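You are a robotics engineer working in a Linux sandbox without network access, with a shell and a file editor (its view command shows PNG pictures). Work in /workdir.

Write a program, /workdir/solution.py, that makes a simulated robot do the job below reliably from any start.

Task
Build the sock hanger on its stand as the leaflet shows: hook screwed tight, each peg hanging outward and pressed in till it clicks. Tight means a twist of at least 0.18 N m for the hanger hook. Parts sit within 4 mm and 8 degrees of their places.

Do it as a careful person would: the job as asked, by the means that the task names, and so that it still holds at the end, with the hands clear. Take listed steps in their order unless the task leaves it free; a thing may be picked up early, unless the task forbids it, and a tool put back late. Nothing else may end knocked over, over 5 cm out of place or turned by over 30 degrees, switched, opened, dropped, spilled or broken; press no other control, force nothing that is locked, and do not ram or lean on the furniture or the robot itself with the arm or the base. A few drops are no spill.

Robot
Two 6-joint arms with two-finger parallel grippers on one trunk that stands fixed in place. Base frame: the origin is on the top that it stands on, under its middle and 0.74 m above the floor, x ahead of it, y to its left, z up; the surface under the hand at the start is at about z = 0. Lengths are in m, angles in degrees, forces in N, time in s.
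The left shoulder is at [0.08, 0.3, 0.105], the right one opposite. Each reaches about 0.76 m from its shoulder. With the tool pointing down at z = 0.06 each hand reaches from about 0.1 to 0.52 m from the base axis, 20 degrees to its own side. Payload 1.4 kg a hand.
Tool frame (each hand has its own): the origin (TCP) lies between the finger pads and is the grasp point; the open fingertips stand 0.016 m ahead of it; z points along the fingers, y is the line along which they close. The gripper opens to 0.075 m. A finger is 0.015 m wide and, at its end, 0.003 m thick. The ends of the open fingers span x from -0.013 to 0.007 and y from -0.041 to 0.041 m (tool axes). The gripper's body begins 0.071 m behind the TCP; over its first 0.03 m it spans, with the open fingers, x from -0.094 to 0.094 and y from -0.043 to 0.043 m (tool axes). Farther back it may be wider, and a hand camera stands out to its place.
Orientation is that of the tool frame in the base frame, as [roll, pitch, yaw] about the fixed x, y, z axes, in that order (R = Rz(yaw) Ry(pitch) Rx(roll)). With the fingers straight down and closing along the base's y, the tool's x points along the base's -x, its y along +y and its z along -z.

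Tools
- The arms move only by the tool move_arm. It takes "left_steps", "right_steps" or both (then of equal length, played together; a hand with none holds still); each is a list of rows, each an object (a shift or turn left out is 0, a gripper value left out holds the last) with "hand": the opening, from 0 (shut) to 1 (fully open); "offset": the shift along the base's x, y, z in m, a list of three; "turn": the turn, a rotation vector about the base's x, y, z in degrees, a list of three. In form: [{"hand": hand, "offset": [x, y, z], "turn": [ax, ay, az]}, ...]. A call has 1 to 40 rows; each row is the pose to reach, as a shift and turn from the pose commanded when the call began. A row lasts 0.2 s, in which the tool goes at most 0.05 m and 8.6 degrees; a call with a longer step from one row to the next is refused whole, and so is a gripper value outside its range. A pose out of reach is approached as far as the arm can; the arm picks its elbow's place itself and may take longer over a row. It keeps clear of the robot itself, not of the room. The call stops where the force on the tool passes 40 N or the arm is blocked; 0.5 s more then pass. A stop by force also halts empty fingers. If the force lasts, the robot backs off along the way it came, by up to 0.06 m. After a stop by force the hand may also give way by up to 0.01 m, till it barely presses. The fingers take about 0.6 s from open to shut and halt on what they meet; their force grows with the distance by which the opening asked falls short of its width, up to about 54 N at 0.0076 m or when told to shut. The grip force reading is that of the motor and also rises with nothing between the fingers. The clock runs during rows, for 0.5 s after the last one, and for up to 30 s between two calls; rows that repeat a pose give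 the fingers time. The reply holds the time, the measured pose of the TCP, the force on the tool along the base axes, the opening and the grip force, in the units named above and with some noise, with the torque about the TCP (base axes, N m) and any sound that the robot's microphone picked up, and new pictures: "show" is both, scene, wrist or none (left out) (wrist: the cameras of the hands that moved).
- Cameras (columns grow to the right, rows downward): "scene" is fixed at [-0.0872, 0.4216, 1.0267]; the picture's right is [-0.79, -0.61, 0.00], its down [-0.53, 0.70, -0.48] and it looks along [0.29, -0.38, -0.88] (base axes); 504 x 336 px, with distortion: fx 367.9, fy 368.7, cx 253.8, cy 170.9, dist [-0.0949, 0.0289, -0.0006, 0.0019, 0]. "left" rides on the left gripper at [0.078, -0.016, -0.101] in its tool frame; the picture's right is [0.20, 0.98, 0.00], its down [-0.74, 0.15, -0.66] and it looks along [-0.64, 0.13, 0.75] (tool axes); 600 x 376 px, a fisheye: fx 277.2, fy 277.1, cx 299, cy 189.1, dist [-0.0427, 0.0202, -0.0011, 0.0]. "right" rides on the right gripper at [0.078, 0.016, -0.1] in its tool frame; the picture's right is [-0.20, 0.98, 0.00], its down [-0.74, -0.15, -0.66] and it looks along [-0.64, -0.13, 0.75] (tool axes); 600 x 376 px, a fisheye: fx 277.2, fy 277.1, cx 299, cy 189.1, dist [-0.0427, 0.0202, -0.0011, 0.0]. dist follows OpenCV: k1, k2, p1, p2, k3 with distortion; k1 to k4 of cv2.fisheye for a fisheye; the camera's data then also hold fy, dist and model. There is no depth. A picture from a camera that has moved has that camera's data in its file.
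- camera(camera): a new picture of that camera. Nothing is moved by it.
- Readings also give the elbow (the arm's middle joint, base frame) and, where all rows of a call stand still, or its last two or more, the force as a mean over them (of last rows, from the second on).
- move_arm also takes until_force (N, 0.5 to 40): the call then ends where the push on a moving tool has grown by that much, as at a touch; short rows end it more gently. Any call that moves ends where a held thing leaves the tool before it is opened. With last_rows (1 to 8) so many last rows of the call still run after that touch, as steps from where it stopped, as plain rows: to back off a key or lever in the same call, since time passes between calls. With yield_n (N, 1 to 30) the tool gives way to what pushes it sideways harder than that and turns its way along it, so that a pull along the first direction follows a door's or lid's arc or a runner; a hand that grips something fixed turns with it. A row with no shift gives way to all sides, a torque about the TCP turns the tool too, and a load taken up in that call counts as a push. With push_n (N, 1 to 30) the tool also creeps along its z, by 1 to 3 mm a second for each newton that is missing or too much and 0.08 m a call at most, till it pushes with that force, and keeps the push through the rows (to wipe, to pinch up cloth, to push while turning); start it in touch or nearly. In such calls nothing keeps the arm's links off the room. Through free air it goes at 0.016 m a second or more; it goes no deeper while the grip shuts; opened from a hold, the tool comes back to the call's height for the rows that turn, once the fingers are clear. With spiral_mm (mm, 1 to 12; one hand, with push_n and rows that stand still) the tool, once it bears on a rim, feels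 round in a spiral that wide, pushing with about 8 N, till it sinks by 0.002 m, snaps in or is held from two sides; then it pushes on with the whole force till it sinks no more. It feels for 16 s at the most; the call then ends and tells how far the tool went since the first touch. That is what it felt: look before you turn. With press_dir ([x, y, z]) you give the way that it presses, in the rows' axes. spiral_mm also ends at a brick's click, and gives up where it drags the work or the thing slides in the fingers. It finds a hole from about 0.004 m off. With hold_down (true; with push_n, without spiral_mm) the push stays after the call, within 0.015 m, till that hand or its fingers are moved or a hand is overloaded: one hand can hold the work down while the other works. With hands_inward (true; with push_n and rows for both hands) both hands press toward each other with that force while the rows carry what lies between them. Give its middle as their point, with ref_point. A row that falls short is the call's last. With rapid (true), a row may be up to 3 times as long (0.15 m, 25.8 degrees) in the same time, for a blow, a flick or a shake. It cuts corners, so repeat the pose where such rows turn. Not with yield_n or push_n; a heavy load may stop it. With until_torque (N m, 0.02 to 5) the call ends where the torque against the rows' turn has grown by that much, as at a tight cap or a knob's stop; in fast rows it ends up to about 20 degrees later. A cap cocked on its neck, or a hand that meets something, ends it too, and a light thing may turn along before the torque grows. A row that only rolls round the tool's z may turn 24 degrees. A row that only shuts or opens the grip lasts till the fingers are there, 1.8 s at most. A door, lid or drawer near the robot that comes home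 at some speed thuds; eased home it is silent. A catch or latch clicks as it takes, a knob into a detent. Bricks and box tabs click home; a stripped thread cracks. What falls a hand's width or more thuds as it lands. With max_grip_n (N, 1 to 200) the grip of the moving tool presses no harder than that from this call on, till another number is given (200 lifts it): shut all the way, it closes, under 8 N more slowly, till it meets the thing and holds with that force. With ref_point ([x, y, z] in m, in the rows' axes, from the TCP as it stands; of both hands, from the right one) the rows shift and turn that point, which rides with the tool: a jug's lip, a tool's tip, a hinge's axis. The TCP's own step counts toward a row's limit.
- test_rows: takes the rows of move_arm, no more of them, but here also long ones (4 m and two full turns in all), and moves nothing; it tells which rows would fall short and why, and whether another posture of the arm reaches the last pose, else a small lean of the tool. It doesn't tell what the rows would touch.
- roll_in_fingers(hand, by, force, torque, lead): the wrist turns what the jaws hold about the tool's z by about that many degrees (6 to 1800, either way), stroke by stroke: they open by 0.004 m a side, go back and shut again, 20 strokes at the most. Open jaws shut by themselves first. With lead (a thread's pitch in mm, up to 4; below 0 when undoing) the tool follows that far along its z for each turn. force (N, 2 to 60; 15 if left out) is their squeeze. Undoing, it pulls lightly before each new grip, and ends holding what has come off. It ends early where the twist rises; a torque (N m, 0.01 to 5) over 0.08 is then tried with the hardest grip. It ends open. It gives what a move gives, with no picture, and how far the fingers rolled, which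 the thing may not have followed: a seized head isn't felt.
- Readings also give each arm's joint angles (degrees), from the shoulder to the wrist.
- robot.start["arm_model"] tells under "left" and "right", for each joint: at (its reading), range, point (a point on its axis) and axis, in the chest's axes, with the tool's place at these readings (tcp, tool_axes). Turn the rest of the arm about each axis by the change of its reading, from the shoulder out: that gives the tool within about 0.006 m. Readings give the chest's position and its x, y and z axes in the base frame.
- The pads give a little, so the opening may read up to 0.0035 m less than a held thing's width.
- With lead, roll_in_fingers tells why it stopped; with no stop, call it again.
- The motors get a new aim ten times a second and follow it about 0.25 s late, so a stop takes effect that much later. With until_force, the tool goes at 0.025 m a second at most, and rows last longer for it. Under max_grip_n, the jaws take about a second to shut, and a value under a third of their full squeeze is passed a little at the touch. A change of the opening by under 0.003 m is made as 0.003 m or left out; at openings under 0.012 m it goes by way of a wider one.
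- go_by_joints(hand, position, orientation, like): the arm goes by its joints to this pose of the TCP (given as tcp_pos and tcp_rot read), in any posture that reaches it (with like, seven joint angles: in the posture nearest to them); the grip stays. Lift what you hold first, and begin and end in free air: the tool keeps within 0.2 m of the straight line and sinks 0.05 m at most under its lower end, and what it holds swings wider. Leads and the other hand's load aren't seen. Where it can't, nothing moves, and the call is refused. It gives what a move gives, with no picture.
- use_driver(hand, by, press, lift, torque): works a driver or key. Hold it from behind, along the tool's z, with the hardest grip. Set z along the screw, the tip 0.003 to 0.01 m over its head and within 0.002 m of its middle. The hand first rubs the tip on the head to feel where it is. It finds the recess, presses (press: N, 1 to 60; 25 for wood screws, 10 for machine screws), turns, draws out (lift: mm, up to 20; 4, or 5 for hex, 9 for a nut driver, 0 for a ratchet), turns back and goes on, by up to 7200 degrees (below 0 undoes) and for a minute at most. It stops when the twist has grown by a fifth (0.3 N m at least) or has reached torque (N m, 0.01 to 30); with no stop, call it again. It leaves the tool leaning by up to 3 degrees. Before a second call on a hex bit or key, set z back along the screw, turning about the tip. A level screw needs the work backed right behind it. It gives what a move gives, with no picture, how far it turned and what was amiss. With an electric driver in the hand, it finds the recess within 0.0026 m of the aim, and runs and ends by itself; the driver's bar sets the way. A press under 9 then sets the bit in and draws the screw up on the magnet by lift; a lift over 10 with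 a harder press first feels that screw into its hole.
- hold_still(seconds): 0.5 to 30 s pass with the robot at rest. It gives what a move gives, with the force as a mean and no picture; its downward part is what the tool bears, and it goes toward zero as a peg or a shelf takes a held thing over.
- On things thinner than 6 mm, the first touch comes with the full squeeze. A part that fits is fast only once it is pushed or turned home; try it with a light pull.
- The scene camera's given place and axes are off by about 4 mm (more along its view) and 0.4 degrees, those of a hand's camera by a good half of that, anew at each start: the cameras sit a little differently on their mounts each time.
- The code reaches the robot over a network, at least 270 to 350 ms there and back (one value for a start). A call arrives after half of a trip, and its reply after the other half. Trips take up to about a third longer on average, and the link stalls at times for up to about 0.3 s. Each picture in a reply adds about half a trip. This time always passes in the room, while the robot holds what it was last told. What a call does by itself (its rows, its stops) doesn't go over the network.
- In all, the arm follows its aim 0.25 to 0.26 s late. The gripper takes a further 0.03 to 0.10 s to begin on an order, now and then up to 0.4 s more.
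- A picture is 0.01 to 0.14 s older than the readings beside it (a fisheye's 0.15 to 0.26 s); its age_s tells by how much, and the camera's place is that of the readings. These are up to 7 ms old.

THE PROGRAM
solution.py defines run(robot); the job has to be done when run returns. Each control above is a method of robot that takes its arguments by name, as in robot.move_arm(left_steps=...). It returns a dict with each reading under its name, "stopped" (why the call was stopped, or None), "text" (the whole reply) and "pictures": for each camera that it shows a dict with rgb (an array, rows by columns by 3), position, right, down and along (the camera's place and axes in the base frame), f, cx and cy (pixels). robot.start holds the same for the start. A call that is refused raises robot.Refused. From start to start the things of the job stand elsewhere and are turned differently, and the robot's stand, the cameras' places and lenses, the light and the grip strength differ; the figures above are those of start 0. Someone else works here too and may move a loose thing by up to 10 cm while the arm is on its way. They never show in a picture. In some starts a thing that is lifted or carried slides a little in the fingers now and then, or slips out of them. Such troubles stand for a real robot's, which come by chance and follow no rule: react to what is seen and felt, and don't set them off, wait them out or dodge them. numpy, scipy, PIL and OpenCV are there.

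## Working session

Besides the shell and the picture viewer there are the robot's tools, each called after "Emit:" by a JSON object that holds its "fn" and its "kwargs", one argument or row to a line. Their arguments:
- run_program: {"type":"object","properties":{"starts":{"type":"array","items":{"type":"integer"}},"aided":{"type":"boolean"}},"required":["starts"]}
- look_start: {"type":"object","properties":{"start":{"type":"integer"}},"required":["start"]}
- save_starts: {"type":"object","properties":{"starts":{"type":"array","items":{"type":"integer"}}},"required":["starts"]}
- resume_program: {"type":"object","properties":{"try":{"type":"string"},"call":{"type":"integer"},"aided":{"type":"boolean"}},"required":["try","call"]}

Start 0 reads:
time: 0.0
left_tcp_pos: [0.3962, 0.2974, 0.1141]
left_tcp_rot: [-179.9, -1.5, 180.0]
left_force: [0.7, 0.6, 0.3]
left_torque: [0.03, 0.02, -0.01]
left_grip_width: 0.0749
left_finger_force: 0.1
left_joint angles: [0.3, 25.7, 0.0, 75.7, 80.1, 89.9, 0.4]
left_elbow: [0.195, 0.299, 0.343]
right_tcp_pos: [0.3978, -0.2972, 0.1209]
right_tcp_rot: [179.8, -1.7, 179.9]
right_force: [-0.1, 0.5, 0.1]
right_torque: [-0.03, 0.03, -0.02]
right_grip_width: 0.0749
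right_finger_force: 0.1
right_joint angles: [0.3, 26.4, 0.0, 73.2, 82.1, 89.8, 0.4]
right_elbow: [0.197, -0.299, 0.342]
chest position: [0.0002, -0.0002, 0.1051]
chest axes: [[1.0, 0.0, 0.0], [0.0, 1.0, 0.0], [0.0, 0.0, 1.0]]
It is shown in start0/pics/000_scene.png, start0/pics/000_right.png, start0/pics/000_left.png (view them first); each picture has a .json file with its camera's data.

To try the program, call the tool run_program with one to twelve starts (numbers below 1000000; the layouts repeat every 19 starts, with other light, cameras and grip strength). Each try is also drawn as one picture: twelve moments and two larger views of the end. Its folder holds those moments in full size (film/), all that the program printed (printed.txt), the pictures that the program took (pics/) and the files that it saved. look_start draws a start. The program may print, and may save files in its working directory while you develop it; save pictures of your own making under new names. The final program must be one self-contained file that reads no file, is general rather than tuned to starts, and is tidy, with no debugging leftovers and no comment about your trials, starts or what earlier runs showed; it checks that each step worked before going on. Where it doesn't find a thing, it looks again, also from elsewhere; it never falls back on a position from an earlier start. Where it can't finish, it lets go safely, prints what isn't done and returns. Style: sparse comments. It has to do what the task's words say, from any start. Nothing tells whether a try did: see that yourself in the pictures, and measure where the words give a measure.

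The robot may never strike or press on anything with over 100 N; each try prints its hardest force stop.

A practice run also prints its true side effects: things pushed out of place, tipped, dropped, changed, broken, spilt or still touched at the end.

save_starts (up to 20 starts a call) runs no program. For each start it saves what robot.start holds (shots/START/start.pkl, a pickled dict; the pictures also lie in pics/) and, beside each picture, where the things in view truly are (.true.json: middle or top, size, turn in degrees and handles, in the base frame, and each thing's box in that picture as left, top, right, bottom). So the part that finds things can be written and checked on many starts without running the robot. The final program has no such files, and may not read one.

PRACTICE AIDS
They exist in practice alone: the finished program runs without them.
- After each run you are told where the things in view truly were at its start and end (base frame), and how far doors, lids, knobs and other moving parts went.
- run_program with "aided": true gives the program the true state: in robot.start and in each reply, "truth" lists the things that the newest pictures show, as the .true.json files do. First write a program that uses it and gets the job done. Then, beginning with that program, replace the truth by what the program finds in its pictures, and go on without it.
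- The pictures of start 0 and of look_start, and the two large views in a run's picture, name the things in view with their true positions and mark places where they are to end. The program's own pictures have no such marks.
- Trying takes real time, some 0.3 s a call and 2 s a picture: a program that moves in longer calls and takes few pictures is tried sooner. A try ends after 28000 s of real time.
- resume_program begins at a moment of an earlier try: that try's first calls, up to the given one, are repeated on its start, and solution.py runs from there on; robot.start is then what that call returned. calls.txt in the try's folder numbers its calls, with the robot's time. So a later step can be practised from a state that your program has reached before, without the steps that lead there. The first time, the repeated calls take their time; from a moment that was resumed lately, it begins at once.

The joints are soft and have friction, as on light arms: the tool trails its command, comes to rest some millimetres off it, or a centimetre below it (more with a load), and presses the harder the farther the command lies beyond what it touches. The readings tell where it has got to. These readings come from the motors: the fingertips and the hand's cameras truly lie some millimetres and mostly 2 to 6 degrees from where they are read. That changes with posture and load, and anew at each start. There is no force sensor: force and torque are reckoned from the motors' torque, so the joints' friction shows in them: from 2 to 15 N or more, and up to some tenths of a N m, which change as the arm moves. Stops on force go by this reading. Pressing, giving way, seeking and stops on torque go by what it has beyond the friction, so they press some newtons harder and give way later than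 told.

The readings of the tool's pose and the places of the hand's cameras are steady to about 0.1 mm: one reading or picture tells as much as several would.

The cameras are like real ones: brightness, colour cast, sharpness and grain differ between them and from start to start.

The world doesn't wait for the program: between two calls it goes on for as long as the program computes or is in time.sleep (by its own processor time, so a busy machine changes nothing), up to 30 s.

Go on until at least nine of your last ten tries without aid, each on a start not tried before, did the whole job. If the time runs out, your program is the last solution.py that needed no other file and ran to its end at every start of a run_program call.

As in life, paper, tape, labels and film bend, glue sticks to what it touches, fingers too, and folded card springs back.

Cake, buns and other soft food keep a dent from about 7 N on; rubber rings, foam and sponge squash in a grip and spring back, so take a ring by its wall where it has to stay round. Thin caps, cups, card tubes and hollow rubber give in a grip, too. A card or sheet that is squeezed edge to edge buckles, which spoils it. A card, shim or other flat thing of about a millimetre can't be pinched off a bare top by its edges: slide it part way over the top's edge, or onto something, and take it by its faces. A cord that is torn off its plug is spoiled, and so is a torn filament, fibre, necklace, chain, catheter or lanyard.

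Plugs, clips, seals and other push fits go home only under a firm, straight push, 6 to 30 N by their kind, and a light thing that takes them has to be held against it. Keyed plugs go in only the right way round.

```bash
cd /workdir; ls -laR . | head -50; cat start0/pics/*.json; nproc; free -g; python3 -c "import cv2, numpy, scipy; print(cv2.__version__, numpy.__version__, scipy.__version__)"; pip list 2>/dev/null
```

```text
.:
total 16
drwxr-xr-x  4 agent agent 4096 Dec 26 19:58 .
drwxr-xr-x 22 root  root  4096 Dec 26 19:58 ..
drwxr-xr-x  2 agent agent 4096 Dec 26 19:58 pics
drwxr-xr-x  3 agent agent 4096 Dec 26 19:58 start0

./pics:
total 8
drwxr-xr-x 2 agent agent 4096 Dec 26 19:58 .
drwxr-xr-x 4 agent agent 4096 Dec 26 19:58 ..

./start0:
total 12
drwxr-xr-x 3 agent agent 4096 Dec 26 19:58 .
drwxr-xr-x 4 agent agent 4096 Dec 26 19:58 ..
drwxr-xr-x 2 agent agent 4096 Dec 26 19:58 pics

./start0/pics:
total 880
drwxr-xr-x 2 agent agent   4096 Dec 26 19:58 .
drwxr-xr-x 3 agent agent   4096 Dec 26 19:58 ..
-rw-r--r-- 1 agent agent    272 Jan  1  1970 000_left.json
-rw-r--r-- 1 agent agent 301950 Jan  1  1970 000_left.png
-rw-r--r-- 1 agent agent    273 Jan  1  1970 000_right.json
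-rw-r--r-- 1 agent agent 310366 Jan  1  1970 000_right.png
-rw-r--r-- 1 agent agent    279 Jan  1  1970 000_scene.json
-rw-r--r-- 1 agent agent 265374 Jan  1  1970 000_scene.png
{"position": [0.3205, 0.2822, 0.2169], "right": [-0.2031, 0.9791, 0.0049], "down": [0.7549, 0.1534, 0.6377], "along": [0.6237, 0.1331, -0.7703], "f": 277.2, "cx": 299.0, "cy": 189.1, "fy": 277.1, "dist": [-0.0427, 0.0202, -0.0011, 0.0], "model": "fisheye", "age_s": 0.159}{"position": [0.3241, -0.2818, 0.2237], "right": [0.2045, 0.9789, -0.0015], "down": [0.756, -0.157, 0.6355], "along": [0.6218, -0.1311, -0.7722], "f": 277.2, "cx": 299.0, "cy": 189.1, "fy": 277.1, "dist": [-0.0427, 0.0202, -0.0011, 0.0], "model": "fisheye", "age_s": 0.215}{"position": [-0.0872, 0.4216, 1.0267], "right": [-0.7943, -0.6075, 0.0], "down": [-0.5345, 0.6988, -0.4753], "along": [0.2888, -0.3775, -0.8798], "f": 367.9, "cx": 253.8, "cy": 170.9, "fy": 368.7, "dist": [-0.0949, 0.0289, -0.0006, 0.0019, 0], "model": "radial", "age_s": 0.108}2
               total        used        free      shared  buff/cache   available
Mem:               3           0           3           0           0           3
Swap:              0           0           0
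4.12.0 2.3.5 1.16.1
```

View /workdir/start0/pics/000_scene.png

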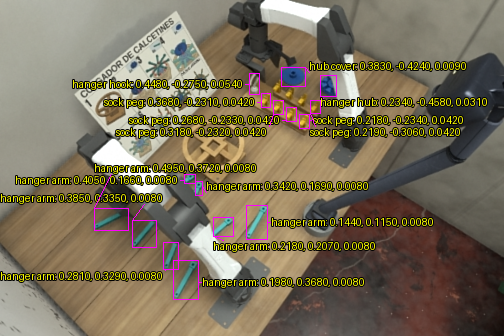

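View /workdir/start0/pics/000_right.png

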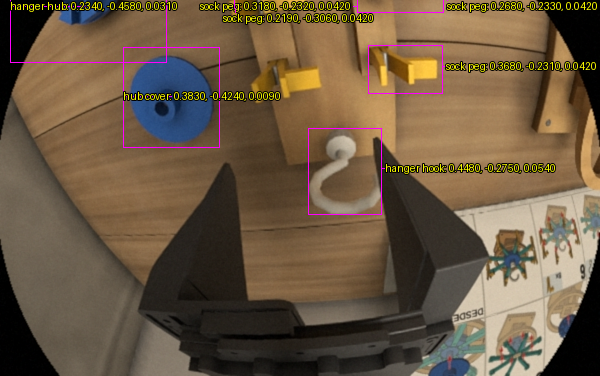

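View /workdir/start0/pics/000_left.png

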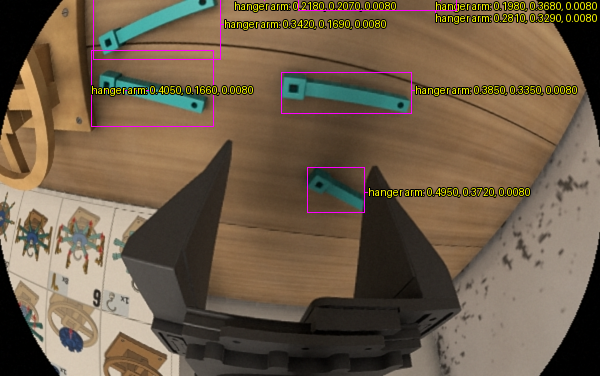

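Emit:
{"fn": "save_starts", "kwargs": {
  "starts": [0,1,2,3,4,5,6,7,8,9,10,11,12,13,14,15,16,17,18]
}}

```text
shots/0: start.pkl, pics/000_scene.true.json, pics/000_right.true.json, pics/000_left.true.json
shots/1: start.pkl, pics/000_scene.true.json, pics/000_right.true.json, pics/000_left.true.json
shots/2: start.pkl, pics/000_scene.true.json, pics/000_right.true.json, pics/000_left.true.json
shots/3: start.pkl, pics/000_scene.true.json, pics/000_right.true.json, pics/000_left.true.json
shots/4: start.pkl, pics/000_scene.true.json, pics/000_right.true.json, pics/000_left.true.json
shots/5: start.pkl, pics/000_scene.true.json, pics/000_right.true.json, pics/000_left.true.json
shots/6: start.pkl, pics/000_scene.true.json, pics/000_right.true.json, pics/000_left.true.json
shots/7: start.pkl, pics/000_scene.true.json, pics/000_right.true.json, pics/000_left.true.json
shots/8: start.pkl, pics/000_scene.true.json, pics/000_right.true.json, pics/000_left.true.json
shots/9: start.pkl, pics/000_scene.true.json, pics/000_right.true.json, pics/000_left.true.json
shots/10: start.pkl, pics/000_scene.true.json, pics/000_right.true.json, pics/000_left.true.json
shots/11: start.pkl, pics/000_scene.true.json, pics/000_right.true.json, pics/000_left.true.json
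shots/12: start.pkl, pics/000_scene.true.json, pics/000_right.true.json, pics/000_left.true.json
shots/13: start.pkl, pics/000_scene.true.json, pics/000_right.true.json, pics/000_left.true.json
shots/14: start.pkl, pics/000_scene.true.json, pics/000_right.true.json, pics/000_left.true.json
shots/15: start.pkl, pics/000_scene.true.json, pics/000_right.true.json, pics/000_left.true.json
shots/16: start.pkl, pics/000_scene.true.json, pics/000_right.true.json, pics/000_left.true.json
shots/17: start.pkl, pics/000_scene.true.json, pics/000_right.true.json, pics/000_left.true.json
shots/18: start.pkl, pics/000_scene.true.json, pics/000_right.true.json, pics/000_left.true.json
```

```bash
cd /workdir; ls -R shots/0; cat shots/0/pics/000_scene.true.json; echo; python3 -c "
import pickle
d=pickle.load(open('shots/0/start.pkl','rb'))
for k,v in d.items():
    if k=='pictures':
        for c,p in v.items(): print(c,{a:(b if a!='rgb' else b.shape) for a,b in p.items()})
    else: print(k, v)
"
```

```text
shots/0:
pics
start.pkl

shots/0/pics:
000_left.json
000_left.png
000_left.true.json
000_right.json
000_right.png
000_right.true.json
000_scene.json
000_scene.png
000_scene.true.json
{"time_s": 0.0, "things": [{"name": "hanger hub", "centre": [0.234, -0.458, 0.031], "size": [0.088, 0.088, 0.062], "yaw": -65.0, "tilt": 0, "foot_top_z": [0.0, 0.062], "box": [320, 75, 336, 96]}, {"name": "hub cover", "centre": [0.383, -0.424, 0.009], "size": [0.087, 0.087, 0.018], "yaw": -115.0, "tilt": 0, "foot_top_z": [0.0, 0.019], "box": [281, 67, 305, 86]}, {"name": "hanger arm", "centre": [0.144, 0.115, 0.008], "size": [0.107, 0.018, 0.015], "yaw": -81.0, "tilt": 0, "foot_top_z": [0.0, 0.015], "box": [246, 205, 267, 239]}, {"name": "hanger arm", "centre": [0.218, 0.207, 0.008], "size": [0.107,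 0.018, 0.015], "yaw": -100.0, "tilt": 0, "foot_top_z": [0.0, 0.015], "box": [213, 217, 233, 236]}, {"name": "hanger arm", "centre": [0.342, 0.169, 0.008], "size": [0.107, 0.018, 0.015], "yaw": -70.0, "tilt": 0, "foot_top_z": [0.0, 0.015], "box": [195, 181, 202, 195]}, {"name": "hanger arm", "centre": [0.405, 0.166, 0.008], "size": [0.107, 0.018, 0.015], "yaw": -101.0, "tilt": 0, "foot_top_z": [0.0, 0.015], "box": [184, 174, 195, 183]}, {"name": "hanger arm", "centre": [0.198, 0.368, 0.008], "size": [0.107, 0.018, 0.015], "yaw": -78.0, "tilt": 0, "foot_top_z": [0.0, 0.015], "box": [173, 260, 198, 299]}, {"name": "hanger arm", "centre": [0.281, 0.329, 0.008], "size": [0.107, 0.018, 0.015], "yaw": -69.0, "tilt": 0, "foot_top_z": [0.0, 0.015], "box": [163, 242, 178, 269]}, {"name": "hanger arm", "centre": [0.385, 0.335, 0.008], "size": [0.107, 0.018, 0.015], "yaw": -87.0, "tilt": 0, "foot_top_z": [0.0, 0.015], "box": [132, 220, 156, 247]}, {"name": "hanger arm", "centre": [0.495, 0.372, 0.008], "size": [0.107, 0.018, 0.015], "yaw": -112.0, "tilt": 0, "foot_top_z": [0.0, 0.015], "box": [94, 208, 128, 230]}, {"name": "hanger hook", "centre": [0.448, -0.275, 0.054], "size": [0.057, 0.025, 0.091], "yaw": -89.0, "tilt": 0, "foot_top_z": [0.008, 0.099], "box": [249, 73, 259, 94]}, {"name": "sock peg", "centre": [0.218, -0.234, 0.042], "size": [0.038, 0.012, 0.068], "yaw": -89.0, "tilt": 0, "foot_top_z": [0.008, 0.076], "box": [299, 114, 309, 128]}, {"name": "sock peg", "centre": [0.268, -0.233, 0.042], "size": [0.038, 0.012, 0.068], "yaw": -89.0, "tilt": 0, "foot_top_z": [0.008, 0.076], "box": [286, 107, 296, 121]}, {"name": "sock peg", "centre": [0.318, -0.232, 0.042], "size": [0.038, 0.012, 0.068], "yaw": -89.0, "tilt": 0, "foot_top_z": [0.008, 0.076], "box": [273, 100, 283, 114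]}, {"name": "sock peg", "centre": [0.368, -0.231, 0.042], "size": [0.038, 0.012, 0.068], "yaw": -89.0, "tilt": 0, "foot_top_z": [0.008, 0.076], "box": [261, 93, 270, 107]}, {"name": "sock peg", "centre": [0.219, -0.306, 0.042], "size": [0.038, 0.012, 0.068], "yaw": -89.0, "tilt": 0, "foot_top_z": [0.008, 0.076], "box": [310, 100, 320, 113]}]}
stopped None
text time: 0.0
left_tcp_pos: [0.3962, 0.2974, 0.1141]
left_tcp_rot: [-179.9, -1.5, 180.0]
left_force: [0.7, 0.6, 0.3]
left_torque: [0.03, 0.02, -0.01]
left_grip_width: 0.0749
left_finger_force: 0.1
left_joint angles: [0.3, 25.7, 0.0, 75.7, 80.1, 89.9, 0.4]
left_elbow: [0.195, 0.299, 0.343]
right_tcp_pos: [0.3978, -0.2972, 0.1209]
right_tcp_rot: [179.8, -1.7, 179.9]
right_force: [-0.1, 0.5, 0.1]
right_torque: [-0.03, 0.03, -0.02]
right_grip_width: 0.0749
right_finger_force: 0.1
right_joint angles: [0.3, 26.4, 0.0, 73.2, 82.1, 89.8, 0.4]
right_elbow: [0.197, -0.299, 0.342]
chest position: [0.0002, -0.0002, 0.1051]
chest axes: [[1.0, 0.0, 0.0], [0.0, 1.0, 0.0], [0.0, 0.0, 1.0]]
time 0.0
left_tcp_pos [0.3962, 0.2974, 0.1141]
left_tcp_rot [-179.9, -1.5, 180.0]
left_force [0.7, 0.6, 0.3]
left_torque [0.03, 0.02, -0.01]
left_grip_width 0.0749
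left_finger_force 0.1
left_joint angles [0.3, 25.7, 0.0, 75.7, 80.1, 89.9, 0.4]
left_elbow [0.195, 0.299, 0.343]
right_tcp_pos [0.3978, -0.2972, 0.1209]
right_tcp_rot [179.8, -1.7, 179.9]
right_force [-0.1, 0.5, 0.1]
right_torque [-0.03, 0.03, -0.02]
right_grip_width 0.0749
right_finger_force 0.1
right_joint angles [0.3, 26.4, 0.0, 73.2, 82.1, 89.8, 0.4]
right_elbow [0.197, -0.299, 0.342]
chest position [0.0002, -0.0002, 0.1051]
chest axes [[1.0, 0.0, 0.0], [0.0, 1.0, 0.0], [0.0, 0.0, 1.0]]
scene {'position': array([-0.0872,  0.4216,  1.0267]), 'right': array([-0.7943, -0.6075,  0.    ]), 'down': array([-0.5345,  0.6988, -0.4753]), 'along': array([ 0.2888, -0.3775, -0.8798]), 'f': 367.9, 'cx': 253.8, 'cy': 170.9, 'fy': 368.7, 'dist': array([-0.0949,  0.0289, -0.0006,  0.0019,  0.    ]), 'model': 'radial', 'age_s': 0.108, 'rgb': (336, 504, 3)}
right {'position': array([ 0.3241, -0.2818,  0.2237]), 'right': array([ 0.2045,  0.9789, -0.0015]), 'down': array([ 0.756 , -0.157 ,  0.6355]), 'along': array([ 0.6218, -0.1311, -0.7722]), 'f': 277.2, 'cx': 299.0, 'cy': 189.1, 'fy': 277.1, 'dist': array([-0.0427,  0.0202, -0.0011,  0.    ]), 'model': 'fisheye', 'age_s': 0.215, 'rgb': (376, 600, 3)}
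left {'position': array([0.3205, 0.2822, 0.2169]), 'right': array([-0.2031,  0.9791,  0.0049]), 'down': array([0.7549, 0.1534, 0.6377]), 'along': array([ 0.6237,  0.1331, -0.7703]), 'f': 277.2, 'cx': 299.0, 'cy': 189.1, 'fy': 277.1, 'dist': array([-0.0427,  0.0202, -0.0011,  0.    ]), 'model': 'fisheye', 'age_s': 0.159, 'rgb': (376, 600, 3)}
arm_model {'left': {'at': [0.35, 25.74, 0.0, 75.72, 80.08, 89.9, 0.36], 'range': [[-148.0, 173.0], [-88.0, 118.0], [0.0, 0.0], [2.0, 175.0], [-88.0, 88.0], [2.0, 178.0], [-118.0, 118.0]], 'point': [[0.06, 0.3, -0.0409], [0.08, 0.2999, 0.0], [0.08, 0.2999, 0.0], [0.1947, 0.2992, 0.2378], [0.4467, 0.2976, 0.2479], [0.4842, 0.2974, 0.1729], [0.4438, 0.2976, 0.1387]], 'axis': [[0.0, 0.0, -1.0], [0.0061, 1.0, 0.0], [0.0, 0.0, 0.0], [0.0061, 1.0, 0.0], [0.0061, 1.0, 0.0], [0.9996, -0.0061, -0.0269], [0.0269, 0.0016, 0.9996]], 'slides': [False, False, False, False, False, False, False], 'tcp': [0.3962, 0.2974, 0.0089], 'tool_axes': [[-0.9996, -0.0003, 0.0269], [-0.0003, 1.0, -0.0015], [-0.0269, -0.0016, -0.9996]]}, 'right': {'at': [0.35, 26.37, 0.0, 73.22, 82.07, 89.82, 0.44], 'range': [[-148.0, 173.0], [-88.0, 118.0], [0.0, 0.0], [2.0, 175.0], [-88.0, 88.0], [2.0, 178.0], [-118.0, 118.0]], 'point': [[0.06, -0.3, -0.0409], [0.08, -0.2999, 0.0], [0.08, -0.2999, 0.0], [0.1973, -0.2991, 0.2366], [0.4488, -0.2976, 0.2549], [0.4862, -0.2974, 0.1798], [0.4457, -0.2975, 0.1456]], 'axis': [[0.0, 0.0, 1.0], [-0.0061, 1.0, 0.0], [0.0, 0.0, 0.0], [-0.0061, 1.0, 0.0], [-0.0061, 1.0, 0.0], [-0.9996, -0.0061, 0.029], [-0.029, 0.0029, -0.9996]], 'slides': [False, False, False, False, False, False, False], 'tcp': [0.3979, -0.2971, 0.016], 'tool_axes': [[-0.9996, 0.0015, 0.029], [0.0016, 1.0, 0.0029], [-0.029, 0.0029, -0.9996]]}}
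```

```bash
cd /workdir; mkdir -p v; python3 -c "
import cv2, numpy as np
im=cv2.imread('shots/0/pics/000_scene.png')
cv2.imwrite('v/a.png',cv2.resize(im,None,fx=3,fy=3,interpolation=cv2.INTER_CUBIC))
ims=[cv2.imread(f'shots/{i}/pics/000_scene.png') for i in range(1,19)]
cv2.imwrite('v/b.png',np.vstack([np.hstack(ims[r*3:r*3+3]) for r in range(3)]))
cv2.imwrite('v/c.png',np.vstack([np.hstack(ims[r*3:r*3+3]) for r in range(3,6)]))
"
```

```text
(no output)
```

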